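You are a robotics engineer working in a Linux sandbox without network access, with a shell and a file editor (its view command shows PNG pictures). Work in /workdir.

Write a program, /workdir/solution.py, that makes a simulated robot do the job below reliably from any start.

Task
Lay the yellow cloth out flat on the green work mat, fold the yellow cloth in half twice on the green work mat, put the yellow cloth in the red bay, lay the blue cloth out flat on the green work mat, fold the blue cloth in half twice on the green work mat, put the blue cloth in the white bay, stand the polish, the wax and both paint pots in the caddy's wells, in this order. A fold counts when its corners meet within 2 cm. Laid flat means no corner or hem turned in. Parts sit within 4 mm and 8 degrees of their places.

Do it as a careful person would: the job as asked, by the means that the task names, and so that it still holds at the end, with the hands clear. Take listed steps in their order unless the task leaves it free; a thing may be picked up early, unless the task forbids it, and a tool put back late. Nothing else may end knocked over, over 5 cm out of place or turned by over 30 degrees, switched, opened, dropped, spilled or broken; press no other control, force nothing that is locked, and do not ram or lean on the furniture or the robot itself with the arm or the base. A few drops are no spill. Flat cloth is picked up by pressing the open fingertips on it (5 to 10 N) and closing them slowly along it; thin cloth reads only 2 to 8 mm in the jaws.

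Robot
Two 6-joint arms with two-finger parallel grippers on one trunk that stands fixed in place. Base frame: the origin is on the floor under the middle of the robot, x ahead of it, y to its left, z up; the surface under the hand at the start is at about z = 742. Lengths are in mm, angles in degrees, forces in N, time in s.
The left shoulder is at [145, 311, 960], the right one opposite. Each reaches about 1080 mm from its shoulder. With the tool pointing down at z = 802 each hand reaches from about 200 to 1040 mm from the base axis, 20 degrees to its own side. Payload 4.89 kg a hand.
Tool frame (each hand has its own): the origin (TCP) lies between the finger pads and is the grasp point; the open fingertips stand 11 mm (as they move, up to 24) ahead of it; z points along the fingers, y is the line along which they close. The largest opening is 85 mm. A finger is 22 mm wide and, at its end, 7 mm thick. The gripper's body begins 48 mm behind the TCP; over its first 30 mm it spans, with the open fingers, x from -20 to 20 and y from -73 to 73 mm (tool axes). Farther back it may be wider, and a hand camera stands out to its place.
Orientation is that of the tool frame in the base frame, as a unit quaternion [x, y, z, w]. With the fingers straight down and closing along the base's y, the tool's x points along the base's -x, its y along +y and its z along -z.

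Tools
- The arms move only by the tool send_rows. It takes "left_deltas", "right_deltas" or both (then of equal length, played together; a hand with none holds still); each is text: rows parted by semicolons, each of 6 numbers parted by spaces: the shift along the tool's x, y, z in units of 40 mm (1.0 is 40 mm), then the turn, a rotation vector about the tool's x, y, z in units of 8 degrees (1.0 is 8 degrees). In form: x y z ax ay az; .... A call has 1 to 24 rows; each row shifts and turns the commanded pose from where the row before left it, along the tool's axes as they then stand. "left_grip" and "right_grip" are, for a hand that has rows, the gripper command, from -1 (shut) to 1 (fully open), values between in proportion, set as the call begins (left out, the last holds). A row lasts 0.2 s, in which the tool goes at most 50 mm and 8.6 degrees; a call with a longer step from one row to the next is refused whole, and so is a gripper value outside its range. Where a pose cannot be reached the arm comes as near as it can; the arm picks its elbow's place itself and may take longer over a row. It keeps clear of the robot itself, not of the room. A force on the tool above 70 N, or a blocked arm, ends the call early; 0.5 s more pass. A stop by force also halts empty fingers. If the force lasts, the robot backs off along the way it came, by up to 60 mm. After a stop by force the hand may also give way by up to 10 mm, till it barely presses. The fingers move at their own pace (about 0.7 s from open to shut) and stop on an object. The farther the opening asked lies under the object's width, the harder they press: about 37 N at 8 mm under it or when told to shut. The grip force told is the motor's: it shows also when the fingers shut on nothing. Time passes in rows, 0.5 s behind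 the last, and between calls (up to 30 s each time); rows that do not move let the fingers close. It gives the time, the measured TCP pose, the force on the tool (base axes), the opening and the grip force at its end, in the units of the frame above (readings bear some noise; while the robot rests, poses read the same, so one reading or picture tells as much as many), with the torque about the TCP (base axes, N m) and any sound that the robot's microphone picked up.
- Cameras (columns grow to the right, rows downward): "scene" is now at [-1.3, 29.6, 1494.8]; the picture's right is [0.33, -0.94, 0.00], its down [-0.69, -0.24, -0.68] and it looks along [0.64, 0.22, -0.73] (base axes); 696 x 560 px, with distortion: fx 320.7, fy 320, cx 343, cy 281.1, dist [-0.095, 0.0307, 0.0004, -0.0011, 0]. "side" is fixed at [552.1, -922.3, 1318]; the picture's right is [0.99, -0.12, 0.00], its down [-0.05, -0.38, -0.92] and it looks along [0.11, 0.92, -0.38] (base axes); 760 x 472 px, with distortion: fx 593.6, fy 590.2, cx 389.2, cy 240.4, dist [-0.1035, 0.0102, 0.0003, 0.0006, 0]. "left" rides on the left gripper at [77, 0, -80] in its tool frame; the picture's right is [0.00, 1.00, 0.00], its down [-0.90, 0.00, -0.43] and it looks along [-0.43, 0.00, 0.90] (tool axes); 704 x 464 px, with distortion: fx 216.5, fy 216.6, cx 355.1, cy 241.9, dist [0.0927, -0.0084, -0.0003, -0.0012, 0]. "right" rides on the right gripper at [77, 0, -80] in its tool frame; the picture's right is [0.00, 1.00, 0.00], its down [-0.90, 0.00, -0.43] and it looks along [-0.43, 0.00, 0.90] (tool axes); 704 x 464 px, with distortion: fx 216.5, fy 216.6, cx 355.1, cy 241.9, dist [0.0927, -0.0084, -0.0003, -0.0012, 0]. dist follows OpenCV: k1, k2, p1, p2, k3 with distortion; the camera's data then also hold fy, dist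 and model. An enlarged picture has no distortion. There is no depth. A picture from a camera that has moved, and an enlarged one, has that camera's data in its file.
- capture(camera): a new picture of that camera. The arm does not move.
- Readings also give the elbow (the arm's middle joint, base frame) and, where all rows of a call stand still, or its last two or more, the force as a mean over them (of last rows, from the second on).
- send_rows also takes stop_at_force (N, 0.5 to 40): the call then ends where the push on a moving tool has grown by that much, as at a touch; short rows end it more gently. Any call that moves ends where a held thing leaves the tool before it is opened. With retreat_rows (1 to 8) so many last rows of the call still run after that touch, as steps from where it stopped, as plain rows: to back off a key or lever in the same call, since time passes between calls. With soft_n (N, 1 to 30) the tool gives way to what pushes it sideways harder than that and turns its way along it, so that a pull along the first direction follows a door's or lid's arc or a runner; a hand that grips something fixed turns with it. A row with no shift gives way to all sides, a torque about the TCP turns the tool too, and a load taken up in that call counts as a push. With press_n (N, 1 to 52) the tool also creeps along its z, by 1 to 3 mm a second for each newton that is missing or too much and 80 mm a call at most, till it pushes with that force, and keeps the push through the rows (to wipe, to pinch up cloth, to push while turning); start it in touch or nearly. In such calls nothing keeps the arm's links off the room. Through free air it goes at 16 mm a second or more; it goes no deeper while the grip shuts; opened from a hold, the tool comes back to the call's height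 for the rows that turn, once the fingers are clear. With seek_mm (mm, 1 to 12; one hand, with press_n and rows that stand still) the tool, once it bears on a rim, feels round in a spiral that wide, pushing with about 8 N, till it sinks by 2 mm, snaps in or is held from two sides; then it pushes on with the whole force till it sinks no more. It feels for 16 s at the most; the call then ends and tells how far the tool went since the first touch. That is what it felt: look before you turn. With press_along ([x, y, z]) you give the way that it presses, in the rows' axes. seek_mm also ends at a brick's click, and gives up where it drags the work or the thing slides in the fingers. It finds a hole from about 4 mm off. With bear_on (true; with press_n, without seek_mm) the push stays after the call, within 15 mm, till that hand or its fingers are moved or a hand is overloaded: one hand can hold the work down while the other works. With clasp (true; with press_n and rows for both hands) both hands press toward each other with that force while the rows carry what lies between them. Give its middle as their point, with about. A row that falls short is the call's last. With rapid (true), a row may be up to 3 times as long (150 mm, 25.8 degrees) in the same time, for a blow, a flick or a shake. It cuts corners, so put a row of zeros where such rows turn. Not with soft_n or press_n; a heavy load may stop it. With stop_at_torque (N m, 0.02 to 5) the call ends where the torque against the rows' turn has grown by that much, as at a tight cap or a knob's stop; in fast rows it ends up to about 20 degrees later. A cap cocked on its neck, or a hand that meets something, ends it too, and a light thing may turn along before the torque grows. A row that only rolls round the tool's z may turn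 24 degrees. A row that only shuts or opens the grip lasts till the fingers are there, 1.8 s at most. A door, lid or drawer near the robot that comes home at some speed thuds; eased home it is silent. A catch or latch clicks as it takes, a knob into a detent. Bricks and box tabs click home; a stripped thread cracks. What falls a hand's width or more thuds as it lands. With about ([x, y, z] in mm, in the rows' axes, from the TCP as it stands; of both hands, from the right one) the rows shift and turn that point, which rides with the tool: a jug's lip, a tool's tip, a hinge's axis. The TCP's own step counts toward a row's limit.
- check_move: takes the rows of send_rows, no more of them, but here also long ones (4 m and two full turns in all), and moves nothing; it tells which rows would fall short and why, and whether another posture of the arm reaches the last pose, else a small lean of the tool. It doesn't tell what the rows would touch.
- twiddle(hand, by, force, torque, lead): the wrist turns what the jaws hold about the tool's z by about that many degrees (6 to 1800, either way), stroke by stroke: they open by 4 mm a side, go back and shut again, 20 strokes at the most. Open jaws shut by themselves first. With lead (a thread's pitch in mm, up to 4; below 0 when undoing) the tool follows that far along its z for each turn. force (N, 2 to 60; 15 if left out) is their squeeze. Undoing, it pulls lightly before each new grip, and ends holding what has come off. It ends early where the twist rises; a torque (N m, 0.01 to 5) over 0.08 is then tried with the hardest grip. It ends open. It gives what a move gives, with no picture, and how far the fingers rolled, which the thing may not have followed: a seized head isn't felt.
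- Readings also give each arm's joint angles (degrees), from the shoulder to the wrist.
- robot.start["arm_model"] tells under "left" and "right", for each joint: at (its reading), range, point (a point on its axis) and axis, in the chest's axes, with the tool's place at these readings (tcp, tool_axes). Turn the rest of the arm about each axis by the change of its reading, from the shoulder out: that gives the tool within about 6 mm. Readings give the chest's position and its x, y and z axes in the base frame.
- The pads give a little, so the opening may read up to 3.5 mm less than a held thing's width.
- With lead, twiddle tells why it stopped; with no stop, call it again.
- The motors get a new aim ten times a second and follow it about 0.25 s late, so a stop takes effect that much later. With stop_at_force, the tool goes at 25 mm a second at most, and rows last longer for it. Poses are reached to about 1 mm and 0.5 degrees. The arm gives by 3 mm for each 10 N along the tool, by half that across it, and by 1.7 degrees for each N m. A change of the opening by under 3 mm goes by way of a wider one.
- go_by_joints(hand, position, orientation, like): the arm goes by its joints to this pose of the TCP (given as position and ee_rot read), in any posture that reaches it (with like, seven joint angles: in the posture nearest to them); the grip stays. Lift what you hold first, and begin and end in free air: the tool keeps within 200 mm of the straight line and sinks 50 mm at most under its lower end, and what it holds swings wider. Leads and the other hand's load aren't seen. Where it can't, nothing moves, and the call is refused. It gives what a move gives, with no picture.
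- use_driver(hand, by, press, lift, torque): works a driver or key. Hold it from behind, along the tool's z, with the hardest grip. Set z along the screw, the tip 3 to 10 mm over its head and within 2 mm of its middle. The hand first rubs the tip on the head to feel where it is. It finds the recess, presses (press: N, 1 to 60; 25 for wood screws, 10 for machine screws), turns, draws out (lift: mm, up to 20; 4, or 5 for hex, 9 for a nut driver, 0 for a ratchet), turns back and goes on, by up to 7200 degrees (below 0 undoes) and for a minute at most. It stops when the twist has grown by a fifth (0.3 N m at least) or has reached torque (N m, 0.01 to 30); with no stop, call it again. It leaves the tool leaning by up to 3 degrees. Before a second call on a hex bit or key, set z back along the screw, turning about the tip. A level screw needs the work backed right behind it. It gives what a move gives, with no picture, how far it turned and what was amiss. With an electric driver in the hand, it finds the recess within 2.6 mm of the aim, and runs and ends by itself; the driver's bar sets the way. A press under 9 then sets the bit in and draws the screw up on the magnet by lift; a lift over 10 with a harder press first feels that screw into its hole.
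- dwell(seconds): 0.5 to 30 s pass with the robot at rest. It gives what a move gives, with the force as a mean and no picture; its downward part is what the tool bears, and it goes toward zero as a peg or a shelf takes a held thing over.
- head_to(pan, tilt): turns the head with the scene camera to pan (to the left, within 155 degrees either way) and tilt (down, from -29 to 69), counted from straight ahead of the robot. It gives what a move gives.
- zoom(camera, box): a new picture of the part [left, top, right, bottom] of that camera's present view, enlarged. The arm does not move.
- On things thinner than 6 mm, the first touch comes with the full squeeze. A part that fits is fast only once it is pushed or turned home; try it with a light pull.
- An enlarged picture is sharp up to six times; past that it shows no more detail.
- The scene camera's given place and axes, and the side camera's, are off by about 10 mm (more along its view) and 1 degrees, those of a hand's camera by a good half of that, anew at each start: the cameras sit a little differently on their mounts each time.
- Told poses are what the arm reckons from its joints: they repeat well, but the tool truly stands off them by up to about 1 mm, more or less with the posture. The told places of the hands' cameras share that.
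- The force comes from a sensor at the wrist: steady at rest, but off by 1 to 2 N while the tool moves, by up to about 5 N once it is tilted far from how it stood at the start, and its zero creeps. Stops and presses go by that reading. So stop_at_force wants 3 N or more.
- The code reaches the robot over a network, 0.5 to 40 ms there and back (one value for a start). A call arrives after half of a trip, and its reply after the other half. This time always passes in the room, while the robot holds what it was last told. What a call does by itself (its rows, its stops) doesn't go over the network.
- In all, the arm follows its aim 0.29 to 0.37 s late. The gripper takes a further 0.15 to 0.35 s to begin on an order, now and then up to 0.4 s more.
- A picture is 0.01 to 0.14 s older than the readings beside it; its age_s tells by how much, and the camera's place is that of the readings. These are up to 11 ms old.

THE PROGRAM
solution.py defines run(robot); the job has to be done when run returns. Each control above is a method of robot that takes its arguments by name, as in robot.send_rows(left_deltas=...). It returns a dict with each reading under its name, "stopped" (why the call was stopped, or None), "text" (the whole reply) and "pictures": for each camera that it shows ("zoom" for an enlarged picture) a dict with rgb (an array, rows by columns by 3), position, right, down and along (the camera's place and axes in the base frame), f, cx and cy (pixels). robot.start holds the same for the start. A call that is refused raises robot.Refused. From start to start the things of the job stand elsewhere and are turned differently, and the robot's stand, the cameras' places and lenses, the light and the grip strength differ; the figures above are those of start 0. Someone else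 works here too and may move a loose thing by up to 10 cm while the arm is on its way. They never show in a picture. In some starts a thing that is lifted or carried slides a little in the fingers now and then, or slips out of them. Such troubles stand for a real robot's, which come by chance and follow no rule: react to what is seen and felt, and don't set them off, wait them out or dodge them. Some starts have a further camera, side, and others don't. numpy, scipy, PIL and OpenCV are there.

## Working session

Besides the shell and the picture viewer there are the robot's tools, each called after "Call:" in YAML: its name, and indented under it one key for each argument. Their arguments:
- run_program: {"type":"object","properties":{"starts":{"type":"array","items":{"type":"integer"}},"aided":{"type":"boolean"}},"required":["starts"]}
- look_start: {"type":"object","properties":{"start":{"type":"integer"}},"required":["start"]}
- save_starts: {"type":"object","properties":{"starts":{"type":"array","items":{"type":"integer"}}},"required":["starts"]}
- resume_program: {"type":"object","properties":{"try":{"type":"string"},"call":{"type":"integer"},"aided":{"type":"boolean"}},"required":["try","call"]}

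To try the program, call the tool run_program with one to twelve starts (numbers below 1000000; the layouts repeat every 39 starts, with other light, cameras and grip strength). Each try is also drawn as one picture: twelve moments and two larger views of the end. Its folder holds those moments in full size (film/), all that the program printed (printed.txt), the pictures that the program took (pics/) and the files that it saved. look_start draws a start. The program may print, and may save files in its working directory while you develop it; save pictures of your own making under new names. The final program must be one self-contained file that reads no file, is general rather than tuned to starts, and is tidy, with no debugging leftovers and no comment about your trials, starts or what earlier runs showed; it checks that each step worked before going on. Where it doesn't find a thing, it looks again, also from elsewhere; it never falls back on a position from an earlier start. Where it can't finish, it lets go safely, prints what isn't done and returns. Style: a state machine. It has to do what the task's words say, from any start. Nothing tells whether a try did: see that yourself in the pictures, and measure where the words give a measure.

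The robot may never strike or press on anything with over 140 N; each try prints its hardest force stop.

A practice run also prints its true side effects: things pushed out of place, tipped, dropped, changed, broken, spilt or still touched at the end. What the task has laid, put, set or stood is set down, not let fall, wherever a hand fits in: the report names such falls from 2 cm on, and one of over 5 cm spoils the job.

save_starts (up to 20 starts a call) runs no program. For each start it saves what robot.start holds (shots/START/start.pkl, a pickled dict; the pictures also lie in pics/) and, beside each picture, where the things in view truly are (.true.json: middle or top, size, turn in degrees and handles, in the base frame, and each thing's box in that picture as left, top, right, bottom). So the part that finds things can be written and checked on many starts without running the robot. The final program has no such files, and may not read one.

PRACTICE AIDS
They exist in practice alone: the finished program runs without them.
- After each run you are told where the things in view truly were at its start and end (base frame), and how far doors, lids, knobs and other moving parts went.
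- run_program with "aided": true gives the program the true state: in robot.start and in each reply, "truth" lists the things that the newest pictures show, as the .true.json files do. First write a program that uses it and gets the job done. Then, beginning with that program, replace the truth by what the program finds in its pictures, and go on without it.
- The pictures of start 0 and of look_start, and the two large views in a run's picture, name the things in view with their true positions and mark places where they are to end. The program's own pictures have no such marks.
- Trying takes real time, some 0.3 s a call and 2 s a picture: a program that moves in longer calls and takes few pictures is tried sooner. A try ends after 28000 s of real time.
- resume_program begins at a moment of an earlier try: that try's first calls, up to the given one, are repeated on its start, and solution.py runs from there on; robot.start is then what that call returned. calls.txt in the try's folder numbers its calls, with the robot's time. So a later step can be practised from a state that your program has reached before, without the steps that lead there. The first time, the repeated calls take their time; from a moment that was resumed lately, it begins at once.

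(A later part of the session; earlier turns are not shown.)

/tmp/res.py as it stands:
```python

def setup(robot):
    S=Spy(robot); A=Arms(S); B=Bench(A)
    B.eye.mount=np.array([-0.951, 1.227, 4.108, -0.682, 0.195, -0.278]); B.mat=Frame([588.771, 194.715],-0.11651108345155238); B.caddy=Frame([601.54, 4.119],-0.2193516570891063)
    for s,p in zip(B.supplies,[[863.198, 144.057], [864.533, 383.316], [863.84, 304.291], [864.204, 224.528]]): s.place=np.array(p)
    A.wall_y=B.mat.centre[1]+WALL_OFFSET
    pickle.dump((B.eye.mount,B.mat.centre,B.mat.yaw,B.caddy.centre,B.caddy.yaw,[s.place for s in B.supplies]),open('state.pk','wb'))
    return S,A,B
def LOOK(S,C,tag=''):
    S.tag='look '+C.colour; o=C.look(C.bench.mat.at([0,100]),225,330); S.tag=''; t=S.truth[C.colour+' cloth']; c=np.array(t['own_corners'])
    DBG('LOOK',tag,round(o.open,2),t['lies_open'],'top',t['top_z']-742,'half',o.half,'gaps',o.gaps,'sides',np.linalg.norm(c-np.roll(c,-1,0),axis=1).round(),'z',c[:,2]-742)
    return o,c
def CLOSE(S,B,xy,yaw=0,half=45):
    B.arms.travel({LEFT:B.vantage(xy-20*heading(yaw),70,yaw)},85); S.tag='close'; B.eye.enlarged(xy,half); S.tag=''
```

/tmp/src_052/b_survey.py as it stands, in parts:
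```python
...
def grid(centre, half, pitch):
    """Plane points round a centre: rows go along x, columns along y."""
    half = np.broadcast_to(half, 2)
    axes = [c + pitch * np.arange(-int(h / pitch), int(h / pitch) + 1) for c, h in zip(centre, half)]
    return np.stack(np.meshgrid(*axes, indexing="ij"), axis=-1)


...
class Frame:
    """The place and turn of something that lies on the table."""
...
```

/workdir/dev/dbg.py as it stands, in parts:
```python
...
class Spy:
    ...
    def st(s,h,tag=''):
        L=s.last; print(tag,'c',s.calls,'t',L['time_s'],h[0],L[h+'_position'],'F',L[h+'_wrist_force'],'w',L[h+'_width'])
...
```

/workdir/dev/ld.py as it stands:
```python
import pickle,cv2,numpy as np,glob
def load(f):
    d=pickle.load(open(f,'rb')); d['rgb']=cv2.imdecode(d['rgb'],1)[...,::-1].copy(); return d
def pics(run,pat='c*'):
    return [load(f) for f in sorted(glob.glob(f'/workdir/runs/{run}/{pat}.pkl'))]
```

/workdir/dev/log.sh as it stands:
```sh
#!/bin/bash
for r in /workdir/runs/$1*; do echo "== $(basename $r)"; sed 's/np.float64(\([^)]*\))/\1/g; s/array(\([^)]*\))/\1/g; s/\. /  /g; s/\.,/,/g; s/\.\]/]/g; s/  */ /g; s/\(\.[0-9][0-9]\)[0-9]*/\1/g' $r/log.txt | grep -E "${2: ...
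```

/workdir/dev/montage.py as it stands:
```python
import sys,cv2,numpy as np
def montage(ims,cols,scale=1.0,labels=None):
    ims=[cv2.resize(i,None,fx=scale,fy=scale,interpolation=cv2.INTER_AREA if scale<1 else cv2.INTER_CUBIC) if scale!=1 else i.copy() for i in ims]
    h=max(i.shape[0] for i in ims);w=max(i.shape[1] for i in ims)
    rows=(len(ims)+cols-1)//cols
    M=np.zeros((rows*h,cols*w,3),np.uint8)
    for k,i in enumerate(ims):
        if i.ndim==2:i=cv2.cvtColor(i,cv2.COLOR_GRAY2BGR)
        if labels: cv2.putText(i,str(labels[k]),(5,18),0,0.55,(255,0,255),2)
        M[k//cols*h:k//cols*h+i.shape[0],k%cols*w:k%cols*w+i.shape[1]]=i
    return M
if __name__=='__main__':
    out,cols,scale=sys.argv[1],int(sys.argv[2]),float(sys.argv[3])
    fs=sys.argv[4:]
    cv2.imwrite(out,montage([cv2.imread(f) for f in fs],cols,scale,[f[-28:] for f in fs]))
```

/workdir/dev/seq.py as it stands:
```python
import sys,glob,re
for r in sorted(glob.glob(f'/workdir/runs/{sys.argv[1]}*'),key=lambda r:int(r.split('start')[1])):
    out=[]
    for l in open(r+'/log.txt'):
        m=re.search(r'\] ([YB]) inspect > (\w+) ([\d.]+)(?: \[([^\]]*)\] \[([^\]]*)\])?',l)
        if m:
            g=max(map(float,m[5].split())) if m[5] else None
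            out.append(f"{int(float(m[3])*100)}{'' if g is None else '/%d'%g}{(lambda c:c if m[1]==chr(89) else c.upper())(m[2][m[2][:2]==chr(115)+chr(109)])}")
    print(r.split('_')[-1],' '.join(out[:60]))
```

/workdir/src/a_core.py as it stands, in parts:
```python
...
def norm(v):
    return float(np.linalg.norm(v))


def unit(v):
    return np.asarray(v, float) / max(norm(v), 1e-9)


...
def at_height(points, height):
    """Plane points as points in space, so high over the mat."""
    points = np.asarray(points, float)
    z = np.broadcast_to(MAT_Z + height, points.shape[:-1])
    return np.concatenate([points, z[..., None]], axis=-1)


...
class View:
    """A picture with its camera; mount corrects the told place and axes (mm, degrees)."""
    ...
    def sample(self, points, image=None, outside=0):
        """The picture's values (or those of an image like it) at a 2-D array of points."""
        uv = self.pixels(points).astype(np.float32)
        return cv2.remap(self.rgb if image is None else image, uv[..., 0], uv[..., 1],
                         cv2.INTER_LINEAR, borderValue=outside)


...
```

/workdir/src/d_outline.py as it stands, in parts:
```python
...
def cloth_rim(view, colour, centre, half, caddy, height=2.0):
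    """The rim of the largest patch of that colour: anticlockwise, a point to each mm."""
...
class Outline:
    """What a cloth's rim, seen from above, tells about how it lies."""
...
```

```bash
cd /workdir; python3 dev/seq.py 064; dev/log.sh 064 "SETBACK|SHORT|strip|flat |check_|CADDY|bay" 190 | awk '{k=$3$4$5$6$7; c[k]++; if (c[k]<14 || $1=="==") print}' | head -70
```

```text
start0 23t 28s 34s 53s 91/15m 102/18s 91/18m 102/18s 92/18m 103/17s 93/18m 103/19s 91/18m 103/18s 91/18m 103/18s 92/18m 103/18s 92/20m 103/18s 92/18m 103/18s 92/18m 103/19s 92/18m 103/18s 91/18m 103/18s 92/18m 103/18s 93/17m 103/17s 91/18m
start5 28t 41s 64s 85m 98/4s 88/4m 101/5f 52s 35s 72s 95/6m 101/5f 83s 93/5m 102/5f 27s 59s 79s 90/3m 102/5f 39s 48s 56s 46s
start9 21t 41s 39s 86/7m 99/6f 50s 39s 78s 87/46s 85s 86/11s 97/6m 103/4f 28s 26s 41s 45s 76s 90/12m 102/11s 91/13m 102/11s 91/13m 102/11s 92/12m 103/12s 92/12m 103/11s
start12 33t 61s 73s 90/10m 102/11s 92/6m 103/5f 27s 26s 27s 46s 47s 34s 32s 45s 83s 78s 69s 81s 80s 85/8s 81s 87/6s 79s 87/6s
start17 26t 42s 43s 54s 93/10m 96/4s 92/9m 103/12s 92/11m 103/13s 92/12m 103/12s 92/12m 103/13s 91/13m 103/13s 92/13m 103/12s 93/12m 104/13s 92/12m 103/12s 93/12m 103/12s 92/12m 104/12s 92/12m 104/12s 92/13m 104/13s 92/14m 104/13s 91/12m 104/13s
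start22 21t 30s 69s 73s
== 064_start0
== 064_start12
[168 339s] strip [122 67 128 302 -1 306] [236 130] [6 4 2] T [2 8] [120 56 11 123 302 1 124 300 1 113 55 7]
[172 346s] flat 15 107 84 2.0 27
[180 366s] Y check_square > inspect 0.27 [133 119 133 134] [ 2 3 2 14] u18.5 T 0.26 [20 3 83 79 20 85]
[211 421s] SETBACK trail the fingers missed the cloth ([541, 361, 26, 54, -0, -0], 30.3) ([ 430, -124, 201, 50, -0, -0], 85.3)
== 064_start17
[92 160s] SETBACK spread the fingers missed the cloth ([ 545, 349, 26, -114, -0, 0], 30.1) ([507, 152, 2, 56, 0, -0], 3.7)
[108 193s] SHORT right [655.2 201.3 280 90 18.6 0 ] [ 1.7 -1 -6.7 -0.1 0.2 0.3]
== 064_start22
[107 203s] SHORT left [ 724.9 375.1 11 -156.5 0 0 ] [-0.3 1.2 10.5 0.5 -0 -0.2]
[107 203s] SHORT right [529.1 336.2 11 16.2 0 0 ] [-0.5 -1.1 8.5 0.1 -0 -0.2]
[126 240s] SHORT left [749.9 373.6 280 -90 1.9 0 ] [ -24.3 0.7 -278.4 -66.7 -2.2 0.2]
[126 240s] SHORT right [750 177.9 280 90 9.4 -10.2] [-220.8 158.5 -271 -73.7 -9.3 10.2]
[126 240s] SETBACK spread an arm fell short of its aim ([ 726, 374, 2, -157, -0, 0], 2.4) ([529, 336, 9, 16, 0, -0], 2.1)
[130 247s] SHORT right [529.2 336.4 64 16.3 0.1 -0 ] [ -0.2 -0.1 -48.9 -0 0 0 ]
[130 247s] SETBACK recover an arm fell short of its aim ([ 725, 375, 54, -157, 0, 0], 24.5) ([529, 336, 15, 16, 0, -0], 24.1)
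[135 255s] SHORT left [630 275.7 330 0 0 0 ] [ 95.1 99.5 -218.5 -156.7 0.2 0.2]
[135 255s] SHORT right [ 430 -224.3 200 50 0 0 ] [ 99.3 560.2 -127.1 -33.7 0.1 -0 ]
[135 255s] SETBACK inspect an arm fell short of its aim ([ 725, 375, 112, -157, 0, 0], 85.0) ([529, 336, 73, 16, 0, -0], 84.7)
[136 256s] SHORT left [630 275.7 330 0 0 0 ] [ 94.8 99.7 -214.7 -156.7 0.2 0.2]
[136 256s] SHORT right [ 430 -224.3 200 50 0 0 ] [ 99 560.3 -123.8 -33.7 0.1 -0 ]
[136 256s] SETBACK inspect an arm fell short of its aim ([ 725, 375, 115, -157, 0, 0], 85.0) ([529, 336, 76, 16, 0, -0], 84.7)
[137 257s] SHORT left [630 275.7 330 0 0 0 ] [ 94.8 99.7 -214.7 -156.7 0.2 0.2]
[137 257s] SHORT right [ 430 -224.3 200 50 0 0 ] [ 99.1 560.1 -120.8 -33.7 0.1 -0 ]
[137 257s] SETBACK inspect an arm fell short of its aim ([ 725, 375, 115, -157, 0, 0], 85.0) ([529, 336, 79, 16, 0, -0], 84.7)
[138 258s] SHORT left [630 275.7 330 0 0 0 ] [ 94.8 99.7 -214.7 -156.7 0.2 0.2]
[138 258s] SHORT right [ 430 -224.3 200 50 0 0 ] [ 99.1 560.1 -121 -33.7 0.1 -0 ]
[138 258s] SETBACK inspect an arm fell short of its aim ([ 725, 375, 115, -157, 0, 0], 85.0) ([529, 336, 79, 16, 0, -0], 84.7)
[139 259s] SHORT left [630 275.7 330 0 0 0 ] [ 94.8 99.7 -214.7 -156.7 0.2 0.2]
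[139 259s] SHORT right [ 430 -224.3 200 50 0 0 ] [ 99.1 560.1 -121 -33.7 0.1 -0 ]
[139 259s] SETBACK inspect an arm fell short of its aim ([ 725, 375, 115, -157, 0, 0], 85.0) ([529, 336, 79, 16, 0, -0], 84.7)
[140 260s] SHORT left [630 275.7 330 0 0 0 ] [ 94.8 99.7 -214.7 -156.7 0.2 0.2]
[140 260s] SHORT right [ 430 -224.3 200 50 0 0 ] [ 99.1 560.1 -121 -33.7 0.1 -0 ]
[140 260s] SETBACK inspect an arm fell short of its aim ([ 725, 375, 115, -157, 0, 0], 85.0) ([529, 336, 79, 16, 0, -0], 84.7)
[141 261s] SHORT left [630 275.7 330 0 0 0 ] [ 94.8 99.7 -214.7 -156.7 0.2 0.2]
[141 261s] SHORT right [ 430 -224.3 200 50 0 0 ] [ 99.1 560.1 -121 -33.7 0.1 -0 ]
[141 261s] SETBACK inspect an arm fell short of its aim ([ 725, 375, 115, -157, 0, 0], 85.0) ([529, 336, 79, 16, 0, -0], 84.7)
[142 262s] SHORT left [630 275.7 330 0 0 0 ] [ 94.8 99.7 -214.7 -156.7 0.2 0.2]
[142 262s] SHORT right [ 430 -224.3 200 50 0 0 ] [ 99.1 560.1 -121 -33.7 0.1 -0 ]
[142 262s] SETBACK inspect an arm fell short of its aim ([ 725, 375, 115, -157, 0, 0], 85.0) ([529, 336, 79, 16, 0, -0], 84.7)
[143 263s] SHORT left [630 275.7 330 0 0 0 ] [ 94.8 99.7 -214.7 -156.7 0.2 0.2]
[143 263s] SHORT right [ 430 -224.3 200 50 0 0 ] [ 99.1 560.1 -121 -33.7 0.1 -0 ]
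[143 263s] SETBACK inspect an arm fell short of its aim ([ 725, 375, 115, -157, 0, 0], 85.0) ([529, 336, 79, 16, 0, -0], 84.7)
[144 264s] SHORT left [630 275.7 330 0 0 0 ] [ 94.8 99.7 -214.7 -156.7 0.2 0.2]
[144 264s] SHORT right [ 430 -224.3 200 50 0 0 ] [ 99.1 560.1 -121 -33.7 0.1 -0 ]
[144 264s] SETBACK inspect an arm fell short of its aim ([ 725, 375, 115, -157, 0, 0], 85.0) ([529, 336, 79, 16, 0, -0], 84.7)
[145 264s] SHORT left [630 275.7 330 0 0 0 ] [ 94.8 99.7 -214.7 -156.7 0.2 0.2]
[145 264s] SHORT right [ 430 -224.3 200 50 0 0 ] [ 99.1 560.1 -121 -33.7 0.1 -0 ]
[145 264s] SETBACK inspect an arm fell short of its aim ([ 725, 375, 115, -157, 0, 0], 85.0) ([529, 336, 79, 16, 0, -0], 84.7)
[146 265s] SHORT left [630 275.7 330 0 0 0 ] [ 94.8 99.7 -214.7 -156.7 0.2 0.2]
[146 265s] SHORT right [ 430 -224.3 200 50 0 0 ] [ 99.1 560.1 -121 -33.7 0.1 -0 ]
[146 265s] SETBACK inspect an arm fell short of its aim ([ 725, 375, 115, -157, 0, 0], 85.0) ([529, 336, 79, 16, 0, -0], 84.7)
[147 266s] SHORT left [630 275.7 330 0 0 0 ] [ 94.8 99.7 -214.7 -156.7 0.2 0.2]
[147 266s] SHORT right [ 430 -224.3 200 50 0 0 ] [ 99.1 560.1 -121 -33.7 0.1 -0 ]
[147 266s] SETBACK inspect an arm fell short of its aim ([ 725, 375, 115, -157, 0, 0], 85.0) ([529, 336, 79, 16, 0, -0], 84.7)
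== 064_start5
[172 348s] strip [ 77 59 76 305 -36 307] [246 112] [2 3 2] T [11 14] [ 74 306 3 69 62 19 79 57 17 73 293 9]
[249 522s] SETBACK fold_once stopped in row 4 (left hand): the held thing left the tool; the commanded pose is now the ([601, 441, 31, -94, -0, -0], 0.0) ([582, 212, 30, -94, -0, 0], 2.5)
[303 635s] strip [ 77 66 79 304 -40 308] [238 119] [0 6 1] T [4 7] [ 80 64 22 74 63 18 75 304 1 76 300 1]
[307 642s] flat 15 62 83 2.0 26
[315 662s] Y check_square > put_away 0.27 [131 136 126 126] [3 4 5 3] u4.4 T 0.26 [ 5 18 3 25 23 20]
[324 679s] SETBACK put_away stopped in row 1 (right hand): the held thing left the tool; the commanded pose is now the ([501, 473, 200, -0, -0, -0], 29.7) ([565, 260, 2, -3, -0, 9], 9.5)
[404 866s] strip [ 79 60 81 302 -46 306] [242 127] [1 4 3] T [2 8] [ 80 298 4 80 54 21 75 55 15 79 300 4]
[408 873s] flat 15 64 77 6.7 27
[416 894s] Y check_square > put_away 0.27 [132 131 126 125] [1 4 1 4] u3.2 T 0.27 [20 11 16 2 17 19]
[435 931s] Y check_bay > check_bay 0.24 [117 121 124 125] [4 2 1 0] u5.3 T 0.25 [15 14 25 1 23 16]
[435 931s] bay ([-71.1, -71.2], [58.2, 62 ])
== 064_start9
[51 76s] SETBACK clear_mat the fingers missed the paint pot ([693, 102, 21, 0, 0, 0], 15.0) ([ 400, -399, 200, 60, 0, -0], 85.0)
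```

```bash
cd /workdir && cat dev/looks.py; dev/log.sh 064_start0 "inspect|shut" 200 | sed -n 1,22p; python3 dev/looks.py 064_start0 4 0.9 2 10
```

```text
exec(open('/workdir/dev/sol.py').read())
# usage: looks.py prefix cols scale [first last]
ims=[];lab=[]
cols,scale=int(sys.argv[2]),float(sys.argv[3]); lo,hi=(int(sys.argv[4]),int(sys.argv[5])) if len(sys.argv)>4 else (0,9999)
for r in [r for p in sys.argv[1].split(',') for r in ([p] if os.path.isdir('/workdir/runs/'+p) else runs(p))]:
    st=pickle.load(open(f'/workdir/runs/{r}/state.pk','rb'))
    for f in sorted(glob.glob(f'/workdir/runs/{r}/c*zoom.pkl')):
        d=load(f); c=int(f[-13:-9])
        if not d['tag'].startswith('look') or not lo<=c<=hi: continue
        col='blue' if 'blue' in d['tag'] else 'yellow'; t=d['truth'].get(col+' cloth')
        T=d['truth'] if t else {'green work mat':{'top':list(st[1])},col+' cloth':{'own_corners':[]}}
        v=View(d,st[0]); ctr=t['centre'][:2] if t else v.ground(v.size/2)
        if not t:
            rim=cloth_rim(v,col,ctr,330,Frame(st[3],st[4]))
            if rim is not None: ctr=(rim.max(0)+rim.min(0))/2
        im,o=draw_outline(v,col,ctr,int(os.environ.get('HALF',190)),T,scale)
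        ims.append(im); lab.append(f"s{r.split('start')[1]} c{c} {t['lies_open'] if t else ''} {o and o.open or 0:.2f}")
cv2.imwrite('/tmp/m.png',montage(ims,cols,1,lab)); print(len(ims))
== 064_start0
[58 88s] Y inspect > trail 0.23 T 0.23 
[66 103s] shut ('l', 526, 0, 0.9, 6.49, -11, 1.9)
[73 120s] Y inspect > spread 0.29 T 0.29 
[81 140s] shut ('l', 512, 0, 2.0, 6.4, -4, 4.0) ('r', 758, 0, 2.0, 8.17, -10, 7.6)
[90 162s] Y inspect > spread 0.34 T 0.34 
[97 179s] shut ('l', 353, 0, 1.6, 6.04, 9, 1.9) ('r', 719, 0, 2.1, 4.69, -2, 1.9)
[106 205s] Y inspect > spread 0.53 T 0.5 
[117 230s] shut ('l', 597, 0, 0.9, 6.59, -8, 2.4) ('r', 774, 0, 1.5, 5.57, 9, 1.9)
[126 252s] Y inspect > smooth 0.91 [221 254 229 255] [ 0 2 15 0] u2.5 T 0.86 [214 230 222 250 346 300]
[136 271s] Y inspect > spread 1.02 [250 255 257 257] [ 2 2 18 3] u2.4 T 0.97 [231 231 254 253 361 322]
[145 293s] shut ('l', 445, 0, 1.0, 7.5, 2, 2.4) ('r', 797, -4, 2.3, 6.84, -7, 1.9)
[153 315s] Y inspect > smooth 0.91 [252 257 222 251] [ 8 18 4 0] u15.0 T 0.88 [231 222 250 222 353 299]
[161 331s] Y inspect > spread 1.02 [252 256 257 254] [ 1 18 3 1] u2.5 T 0.98 [230 229 255 255 362 321]
[168 349s] shut ('l', 395, 0, 0.8, 6.87, 1, 1.9) ('r', 659, 0, 1.7, 4.38, -3, 1.9)
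[175 368s] Y inspect > smooth 0.92 [253 257 223 249] [ 8 18 4 0] u13.5 T 0.88 [231 222 249 222 354 298]
[185 388s] Y inspect > spread 1.03 [253 255 256 252] [ 2 17 3 0] u2.5 T 0.97 [232 228 255 255 362 321]
[194 409s] shut ('l', 394, 0, 0.7, 6.22, 7, 1.9) ('r', 660, 0, 1.7, 6.51, -4, 2.4)
[201 428s] Y inspect > smooth 0.93 [249 258 218 248] [ 5 18 4 0] u12.6 T 0.89 [231 220 250 223 351 301]
[211 448s] Y inspect > spread 1.03 [254 258 255 253] [ 2 19 4 0] u2.4 T 0.97 [231 227 254 256 360 322]
[219 467s] shut ('l', 395, 0, 0.8, 5.66, 4, 2.4) ('r', 662, 0, 1.7, 6.26, 9, 2.4)
[226 487s] Y inspect > smooth 0.91 [250 259 226 250] [ 8 18 3 0] u9.9 T 0.87 [232 218 250 223 351 301]Traceback (most recent call last):
  File "/workdir/dev/looks.py", line 18, in <module>
    cv2.imwrite('/tmp/m.png',montage(ims,cols,1,lab)); print(len(ims))
                             ~~~~~~~^^^^^^^^^^^^^^^^
  File "/workdir/dev/montage.py", line 4, in montage
    h=max(i.shape[0] for i in ims);w=max(i.shape[1] for i in ims)
ValueError: max() iterable argument is empty
```

View /tmp/m.png

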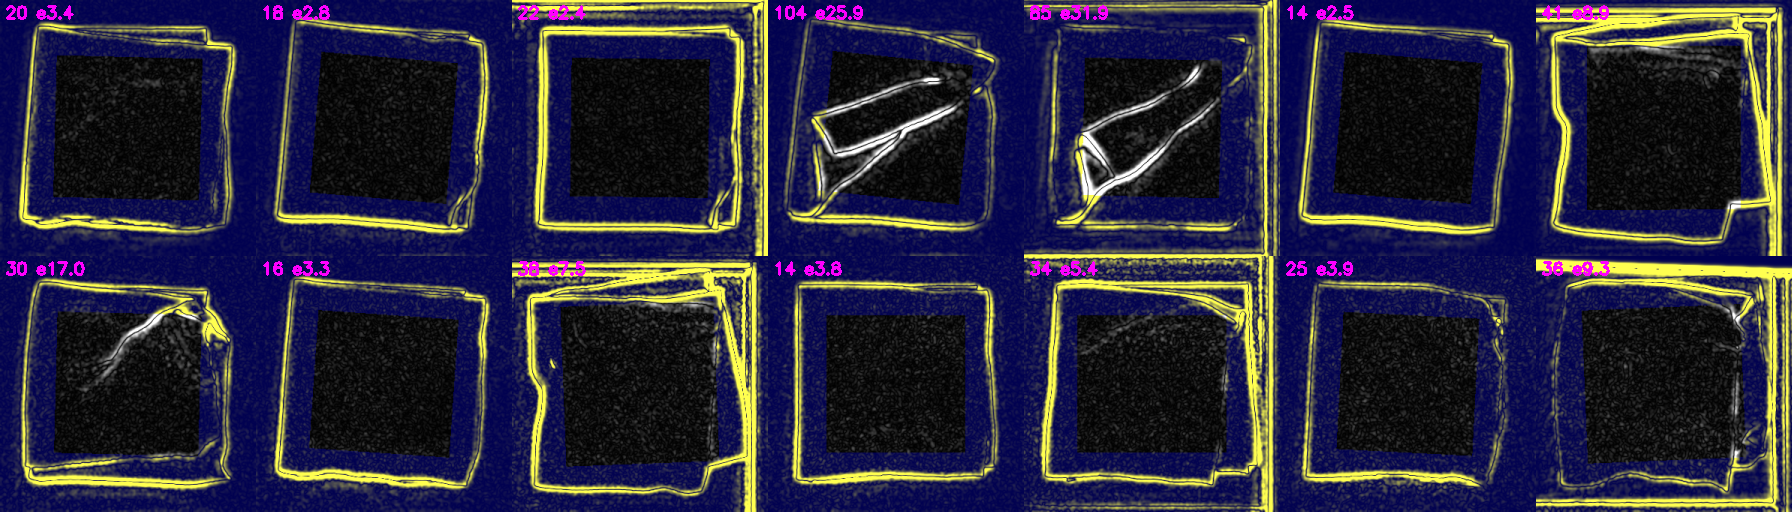

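```bash
cd /workdir && cat dev/corners.py; cat > dev/ear.py <<'EOF'
exec(open('/workdir/dev/sol.py').read())
# ear.py run:call,... -> worst corner enlarged
ims=[];lab=[]
for a in sys.argv[1:]:
    r,cs=a.split(':'); st=pickle.load(open(f'/workdir/runs/{r}/state.pk','rb'))
    for c in cs.split(','):
        d=load(f'/workdir/runs/{r}/c{int(c):04d}_zoom.pkl'); col='blue' if 'blue' in d['tag'] else 'yellow'; t=d['truth'][col+' cloth']; v=View(d,st[0])
        o=Outline(cloth_rim(v,col,t['centre'][:2],300,Frame(st[3],st[4]))); k=o.corners[o.gaps.argmax()]; k=k+25*unit(o.frame.centre-k)
        g=grid(k,45,.4); im=v.sample(at_height(g,2))[...,::-1].copy()
        for i,q in enumerate(t['own_corners']):
            if norm(q[:2]-k)<60: cv2.circle(im,(int((q[1]-g[0,0,1])/.4),int((q[0]-g[0,0,0])/.4)),3,(255,0,255),1); z=f'k{i} z{q[2]-742:.0f}'
        ims.append(im); lab.append(f"{r[9:]} c{c} g{o.gaps.max():.0f} {z}")
cv2.imwrite('/tmp/m.png',montage(ims,6,1,lab))
EOF
for s in 9 17 12; do dev/log.sh 064_start$s "inspect.* 1\.0" 150 | head -4; done
```

```text
exec(open('/workdir/dev/sol.py').read())
# corners.py cols run:call,call ...   near strip of flat cloths
cols=int(sys.argv[1]); ims=[];lab=[]
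for a in sys.argv[2:]:
    r,cs=a.split(':'); st=pickle.load(open(f'/workdir/runs/{r}/state.pk','rb'))
    for c in cs.split(','):
        d=load(f'/workdir/runs/{r}/c{int(c):04d}_zoom.pkl'); v=View(d,st[0]); col=d['tag'].split()[1]
        o=Outline(cloth_rim(v,col,st[1]+[0,100],330,Frame(st[3],st[4]))); row=[]
        for k in [int(x) for x in os.environ.get('K','03')]:
            g=grid(o.corners[k]+22*unit(o.frame.centre-o.corners[k]),32,0.4); im=v.sample(at_height(g,2))[...,::-1].copy()
            for q in d['truth'].get(col+' cloth',{}).get('own_corners',[]):
                q2=v.ground(v.pixels(np.array(q,float)),2); P=(int((q2[1]-g[0,0,1])/.4),int((q2[0]-g[0,0,0])/.4)); cv2.circle(im,P,3,(255,0,255),1); cv2.putText(im,str(int(q[2]-742)),(P[0]+4,P[1]),0,.4,(0,0,255),1)
            row.append(im)
        ims.append(np.hstack(row)); lab.append(f"s{r.split('start')[1]} c{c}")
cv2.imwrite('/tmp/m.png',montage(ims,cols,1,lab))
== 064_start9
[266 567s] Y inspect > fold_once 1.03 [255 256 246 258] [2 4 2 3] u2.6 T 0.98 [250 256 248 250 355 355]
[387 863s] Y inspect > spread 1.02 [249 254 250 257] [ 0 5 11 4] u2.8 T 0.96 [249 253 240 231 354 333]
[413 922s] Y inspect > spread 1.02 [253 256 249 254] [ 0 4 11 1] u2.8 T 0.97 [249 254 241 235 357 335]
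== 064_start17
[174 334s] Y inspect > spread 1.03 [252 254 255 256] [ 6 4 12 3] u3.0 T 0.97 [230 245 249 251 358 330]
[198 390s] Y inspect > spread 1.03 [254 255 256 257] [ 6 4 13 2] u3.0 T 0.98 [232 244 251 250 360 330]
[223 445s] Y inspect > spread 1.03 [252 254 255 257] [ 4 4 12 2] u3.0 T 0.98 [231 244 253 250 360 331]
== 064_start12
[125 239s] Y inspect > spread 1.02 [252 257 249 253] [ 0 4 3 11] u2.0 T 0.97 [237 240 251 253 353 340]
[151 300s] Y inspect > fold_once 1.03 [258 252 258 256] [5 4 4 1] u1.9 T 0.98 [253 255 252 254 358 359]
```

```bash
cd /workdir && python3 dev/ear.py 064_start0:126,136,153,161 064_start9:387,413 064_start17:174,198 064_start12:125; cp /tmp/m.png /tmp/m2.png;  python3 dev/looks.py 064_start0 5 0.9 100 180
```

```text
6
```

View /tmp/m2.png

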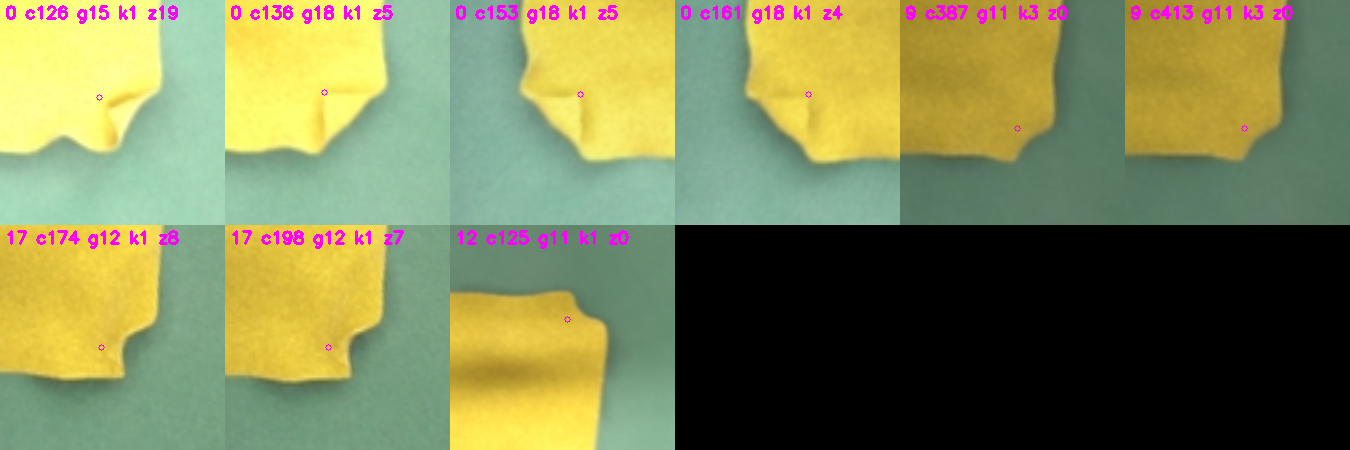

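View /tmp/m.png

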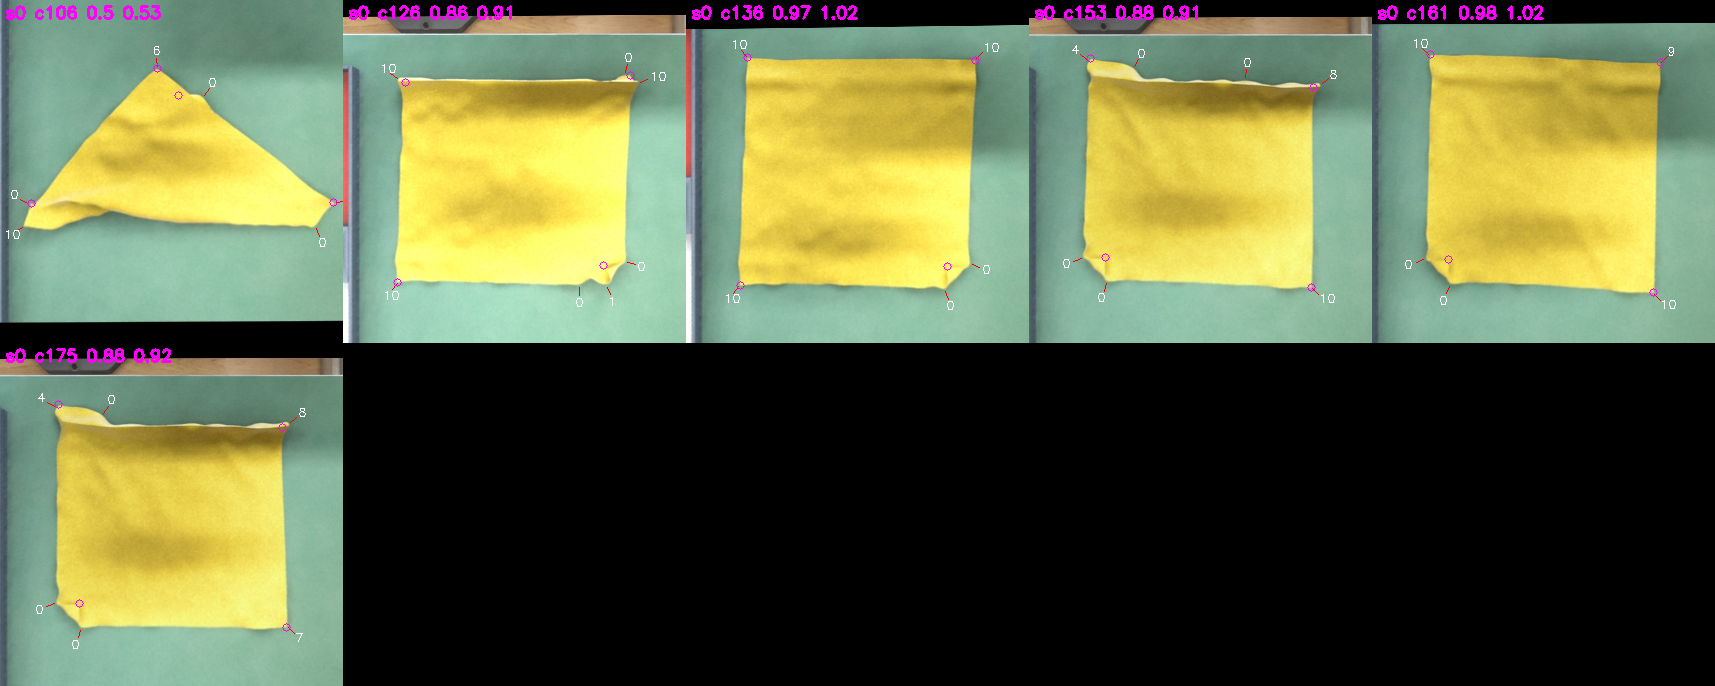

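```bash
cd /workdir && grep -n "def dress" -A32 /tmp/src_052/f_cloth.py; ls -la --time-style=+%H:%M dev/e2[4-9].py dev/e3*.py | awk '{print $6,$7,$5}'; grep -l -i "ear\b\|sweep\|stroke" dev/e*.py; cat dev/lib3.py dev/res.py; cat dev/e32.py
```

```text
236:    def dress(self, index):
237-        """Holds the cloth down, strokes a corner that lies turned in back out, and pats it."""
238-        arms, corner, gap = self.arms, self.outline.corners[index], self.outline.gaps[index]
239-        hand, helper = HANDS if index > 1 else HANDS[::-1]
240-        inward = unit(self.outline.frame.centre - corner)
241-        yaw = wrap(bearing(inward), 180) - 90 * OUTWARD[hand]
242-        way = arms.pitched(hand, [pose(corner + depth * inward, height, yaw) for depth, height in (
243-            (2 * gap + 28, 35), (2 * gap + 28, 3.5), (-15, 3.5), (-15, 25), (16, 25), (16, 6), (16, -3))], 12)
244-        hold = arms.leaned(helper, shifted(abreast(0)[helper], corner + 240 * inward))
245-        if way is None or hold is None or not self.bench.room_at(corner):
246-            return
247-        way = [raised(p, 11 * np.sin(np.radians(abs(p[4])))) for p in way]
248-        arms.travel({hand: way[0], helper: raised(hold, 14)}, 0, rest=0)
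249-        arms.feel(helper, raised(hold, -2), 2, 3)
250-        arms.follow([{hand: p, "step": step} for p, step in zip(way[1:], (10, 6, 20, 20, 10))], rest=0)
251-        arms.move(hand, way[-1], step=2, stop_at_force=3, rest=0)
252-
253-    def midline(self, first):
254-        """The rim's points in the middles of a side and of the opposite one."""
255-        corners = np.roll(self.outline.corners, -first, axis=0)
256-        ends = corners[:2].mean(axis=0), corners[2:].mean(axis=0)
257-        return [self.outline.crossing(end, ends[1] - ends[0]) for end in ends]
258-
259-    def fold_once(self):
260-        """Lifts the flat cloth by its middle line, so that it hangs folded, and lays it as a strip.
261-
262-        The strip's right end juts out over the caddy's rim, where a finger can get under both
263-        its layers. The right hand keeps hold of the fold there.
264-        """
265-        arms, caddy = self.arms, self.bench.caddy
266-        right, left = self.midline(0)
267-        frame = Frame((right + left) / 2, bearing(left - right) - 90)
268-        hold = {h: pose([0, OUTWARD[h] * (norm(left - right) / 2 - 12)], 0, -90) for h in HANDS}
15:40 dev/e24.py 1818
15:45 dev/e25.py 1665
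15:49 dev/e26.py 1157
15:53 dev/e27.py 1889
16:09 dev/e28.py 1906
16:13 dev/e29.py 2713
11:17 dev/e3.py 1200
18:40 dev/e30.py 1165
19:19 dev/e31.py 548
19:29 dev/e32.py 942
19:53 dev/e33.py 2823
20:21 dev/e34.py 2562
dev/e14.py
dev/e15.py
dev/e18.py
dev/e21.py
dev/e26.py
dev/e34.py
dev/e5.py
dev/ear.py
def CS(S,ideal,tag,col='yellow'):
    c=OC(S,col); D=np.linalg.norm(c[:,:2]-ideal,axis=1); i=D.argmin(); DBG('   ',tag,'d',round(D[i],1),'z',c[i,2],(c[i,:2]-ideal).round())
def PEEK(S,A,k,inward,tag):
    yaw=wrap(bearing(inward)+90+20,180)-20
    A.move(LEFT,raised(A.aims[LEFT],25),pose(k+15*inward-35*heading(yaw),35,yaw),step=20); TIPS(S,tag,LEFT,(275,215,435,335)); CS(S,k,tag)
def ALL(S,C,tag):
    o=C.look(C.bench.mat.at([-20,90]),225,330); c=OC(S,C.colour); D=np.linalg.norm(c[:,None,:2]-o.corners,axis=-1); j=D.argmin(1)
    DBG(tag,f'{o.open:.2f}',' | '.join(f"k{j[i]} g{o.gaps[j[i]]:.0f} d{D[i,j[i]]:.0f} z{c[i,2]:.0f}" for i in range(4))); return o
def ALL2(S,C,tag):
    o=C.find(); c=OC(S,C.colour); D=np.linalg.norm(c[:,None,:2]-o.corners,axis=-1); j=D.argmin(1)
    DBG(tag,f'{o.open:.2f}',S.truth[C.colour+' cloth']['lies_open'],'top',S.truth[C.colour+' cloth']['top_z']-742,o.sides.round(),C.bench.mat.offsets(o.frame.centre).round(),' | '.join(f"k{j[i]} g{o.gaps[j[i]]:.0f} d{D[i,j[i]]:.0f} z{c[i,2]:.0f}" for i in range(4))); return o
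import sys,pickle,numpy as np
st=pickle.load(open(f'/workdir/runs/{sys.argv[1]}/state.pk','rb'))
L=lambda v:None if v is None else np.round(v,3).tolist()
open('/tmp/res.py','w').write(f'''
def setup(robot):
    S=Spy(robot); A=Arms(S); B=Bench(A)
    B.eye.mount=np.array({L(st[0])}); B.mat=Frame({L(st[1])},{st[2]}); B.caddy=Frame({L(st[3])},{st[4]})
    for s,p in zip(B.supplies,{[L(p) for p in st[5]]}): s.place=np.array(p)
    A.wall_y=B.mat.centre[1]+WALL_OFFSET
    pickle.dump((B.eye.mount,B.mat.centre,B.mat.yaw,B.caddy.centre,B.caddy.yaw,[s.place for s in B.supplies]),open('state.pk','wb'))
    return S,A,B
def LOOK(S,C,tag=''):
    S.tag='look '+C.colour; o=C.look(C.bench.mat.at([0,100]),225,330); S.tag=''; t=S.truth[C.colour+' cloth']; c=np.array(t['own_corners'])
    DBG('LOOK',tag,round(o.open,2),t['lies_open'],'top',t['top_z']-742,'half',o.half,'gaps',o.gaps,'sides',np.linalg.norm(c-np.roll(c,-1,0),axis=1).round(),'z',c[:,2]-742)
    return o,c
def CLOSE(S,B,xy,yaw=0,half=45):
    B.arms.travel({{LEFT:B.vantage(xy-20*heading(yaw),70,yaw)}},85); S.tag='close'; B.eye.enlarged(xy,half); S.tag=''
''')
def MX(A,h): return (tool_frame(A.pose(h))[1].T@A.readings[h+'_moment'])[:2]
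def run(robot):
    S,A,B=setup(robot); C=Cloth(B,'yellow'); C.centre=B.mat.at([-20,90]); o=C.find(); K=o.corners
    for ii in ((2,1),(3,0)):
        G={h:C.grip_at(h,K[i],unit(o.frame.centre-K[i]),bearing(o.frame.centre-K[i]))[1] for h,i in zip(HANDS,ii)}
        A.travel({h:raised(p,12) for h,p in G.items()},30,rest=4)
        free={h:[] for h in HANDS}
        for _ in range(3):
            A.stay(HANDS,3)
            for h in HANDS: free[h].append(MX(A,h))
        DBG('free',[np.round(np.array(free[h]).T*100) for h in HANDS]); 
        if ii[0]==2: DBG(A.readings['text'])
        C.press(G,6); base=dict(A.aims)
        for r in (0,-2,-1,0,1,2,0):
            A.follow([{h:base[h]+[0,0,0,0,0,r] for h in HANDS}],rest=3)
            DBG(r,*[(h[0],((MX(A,h)-np.mean(free[h],0))*100).round(),A.force(h).round(1),A.pose(h)[[2,5]].round(2)) for h in HANDS])
```

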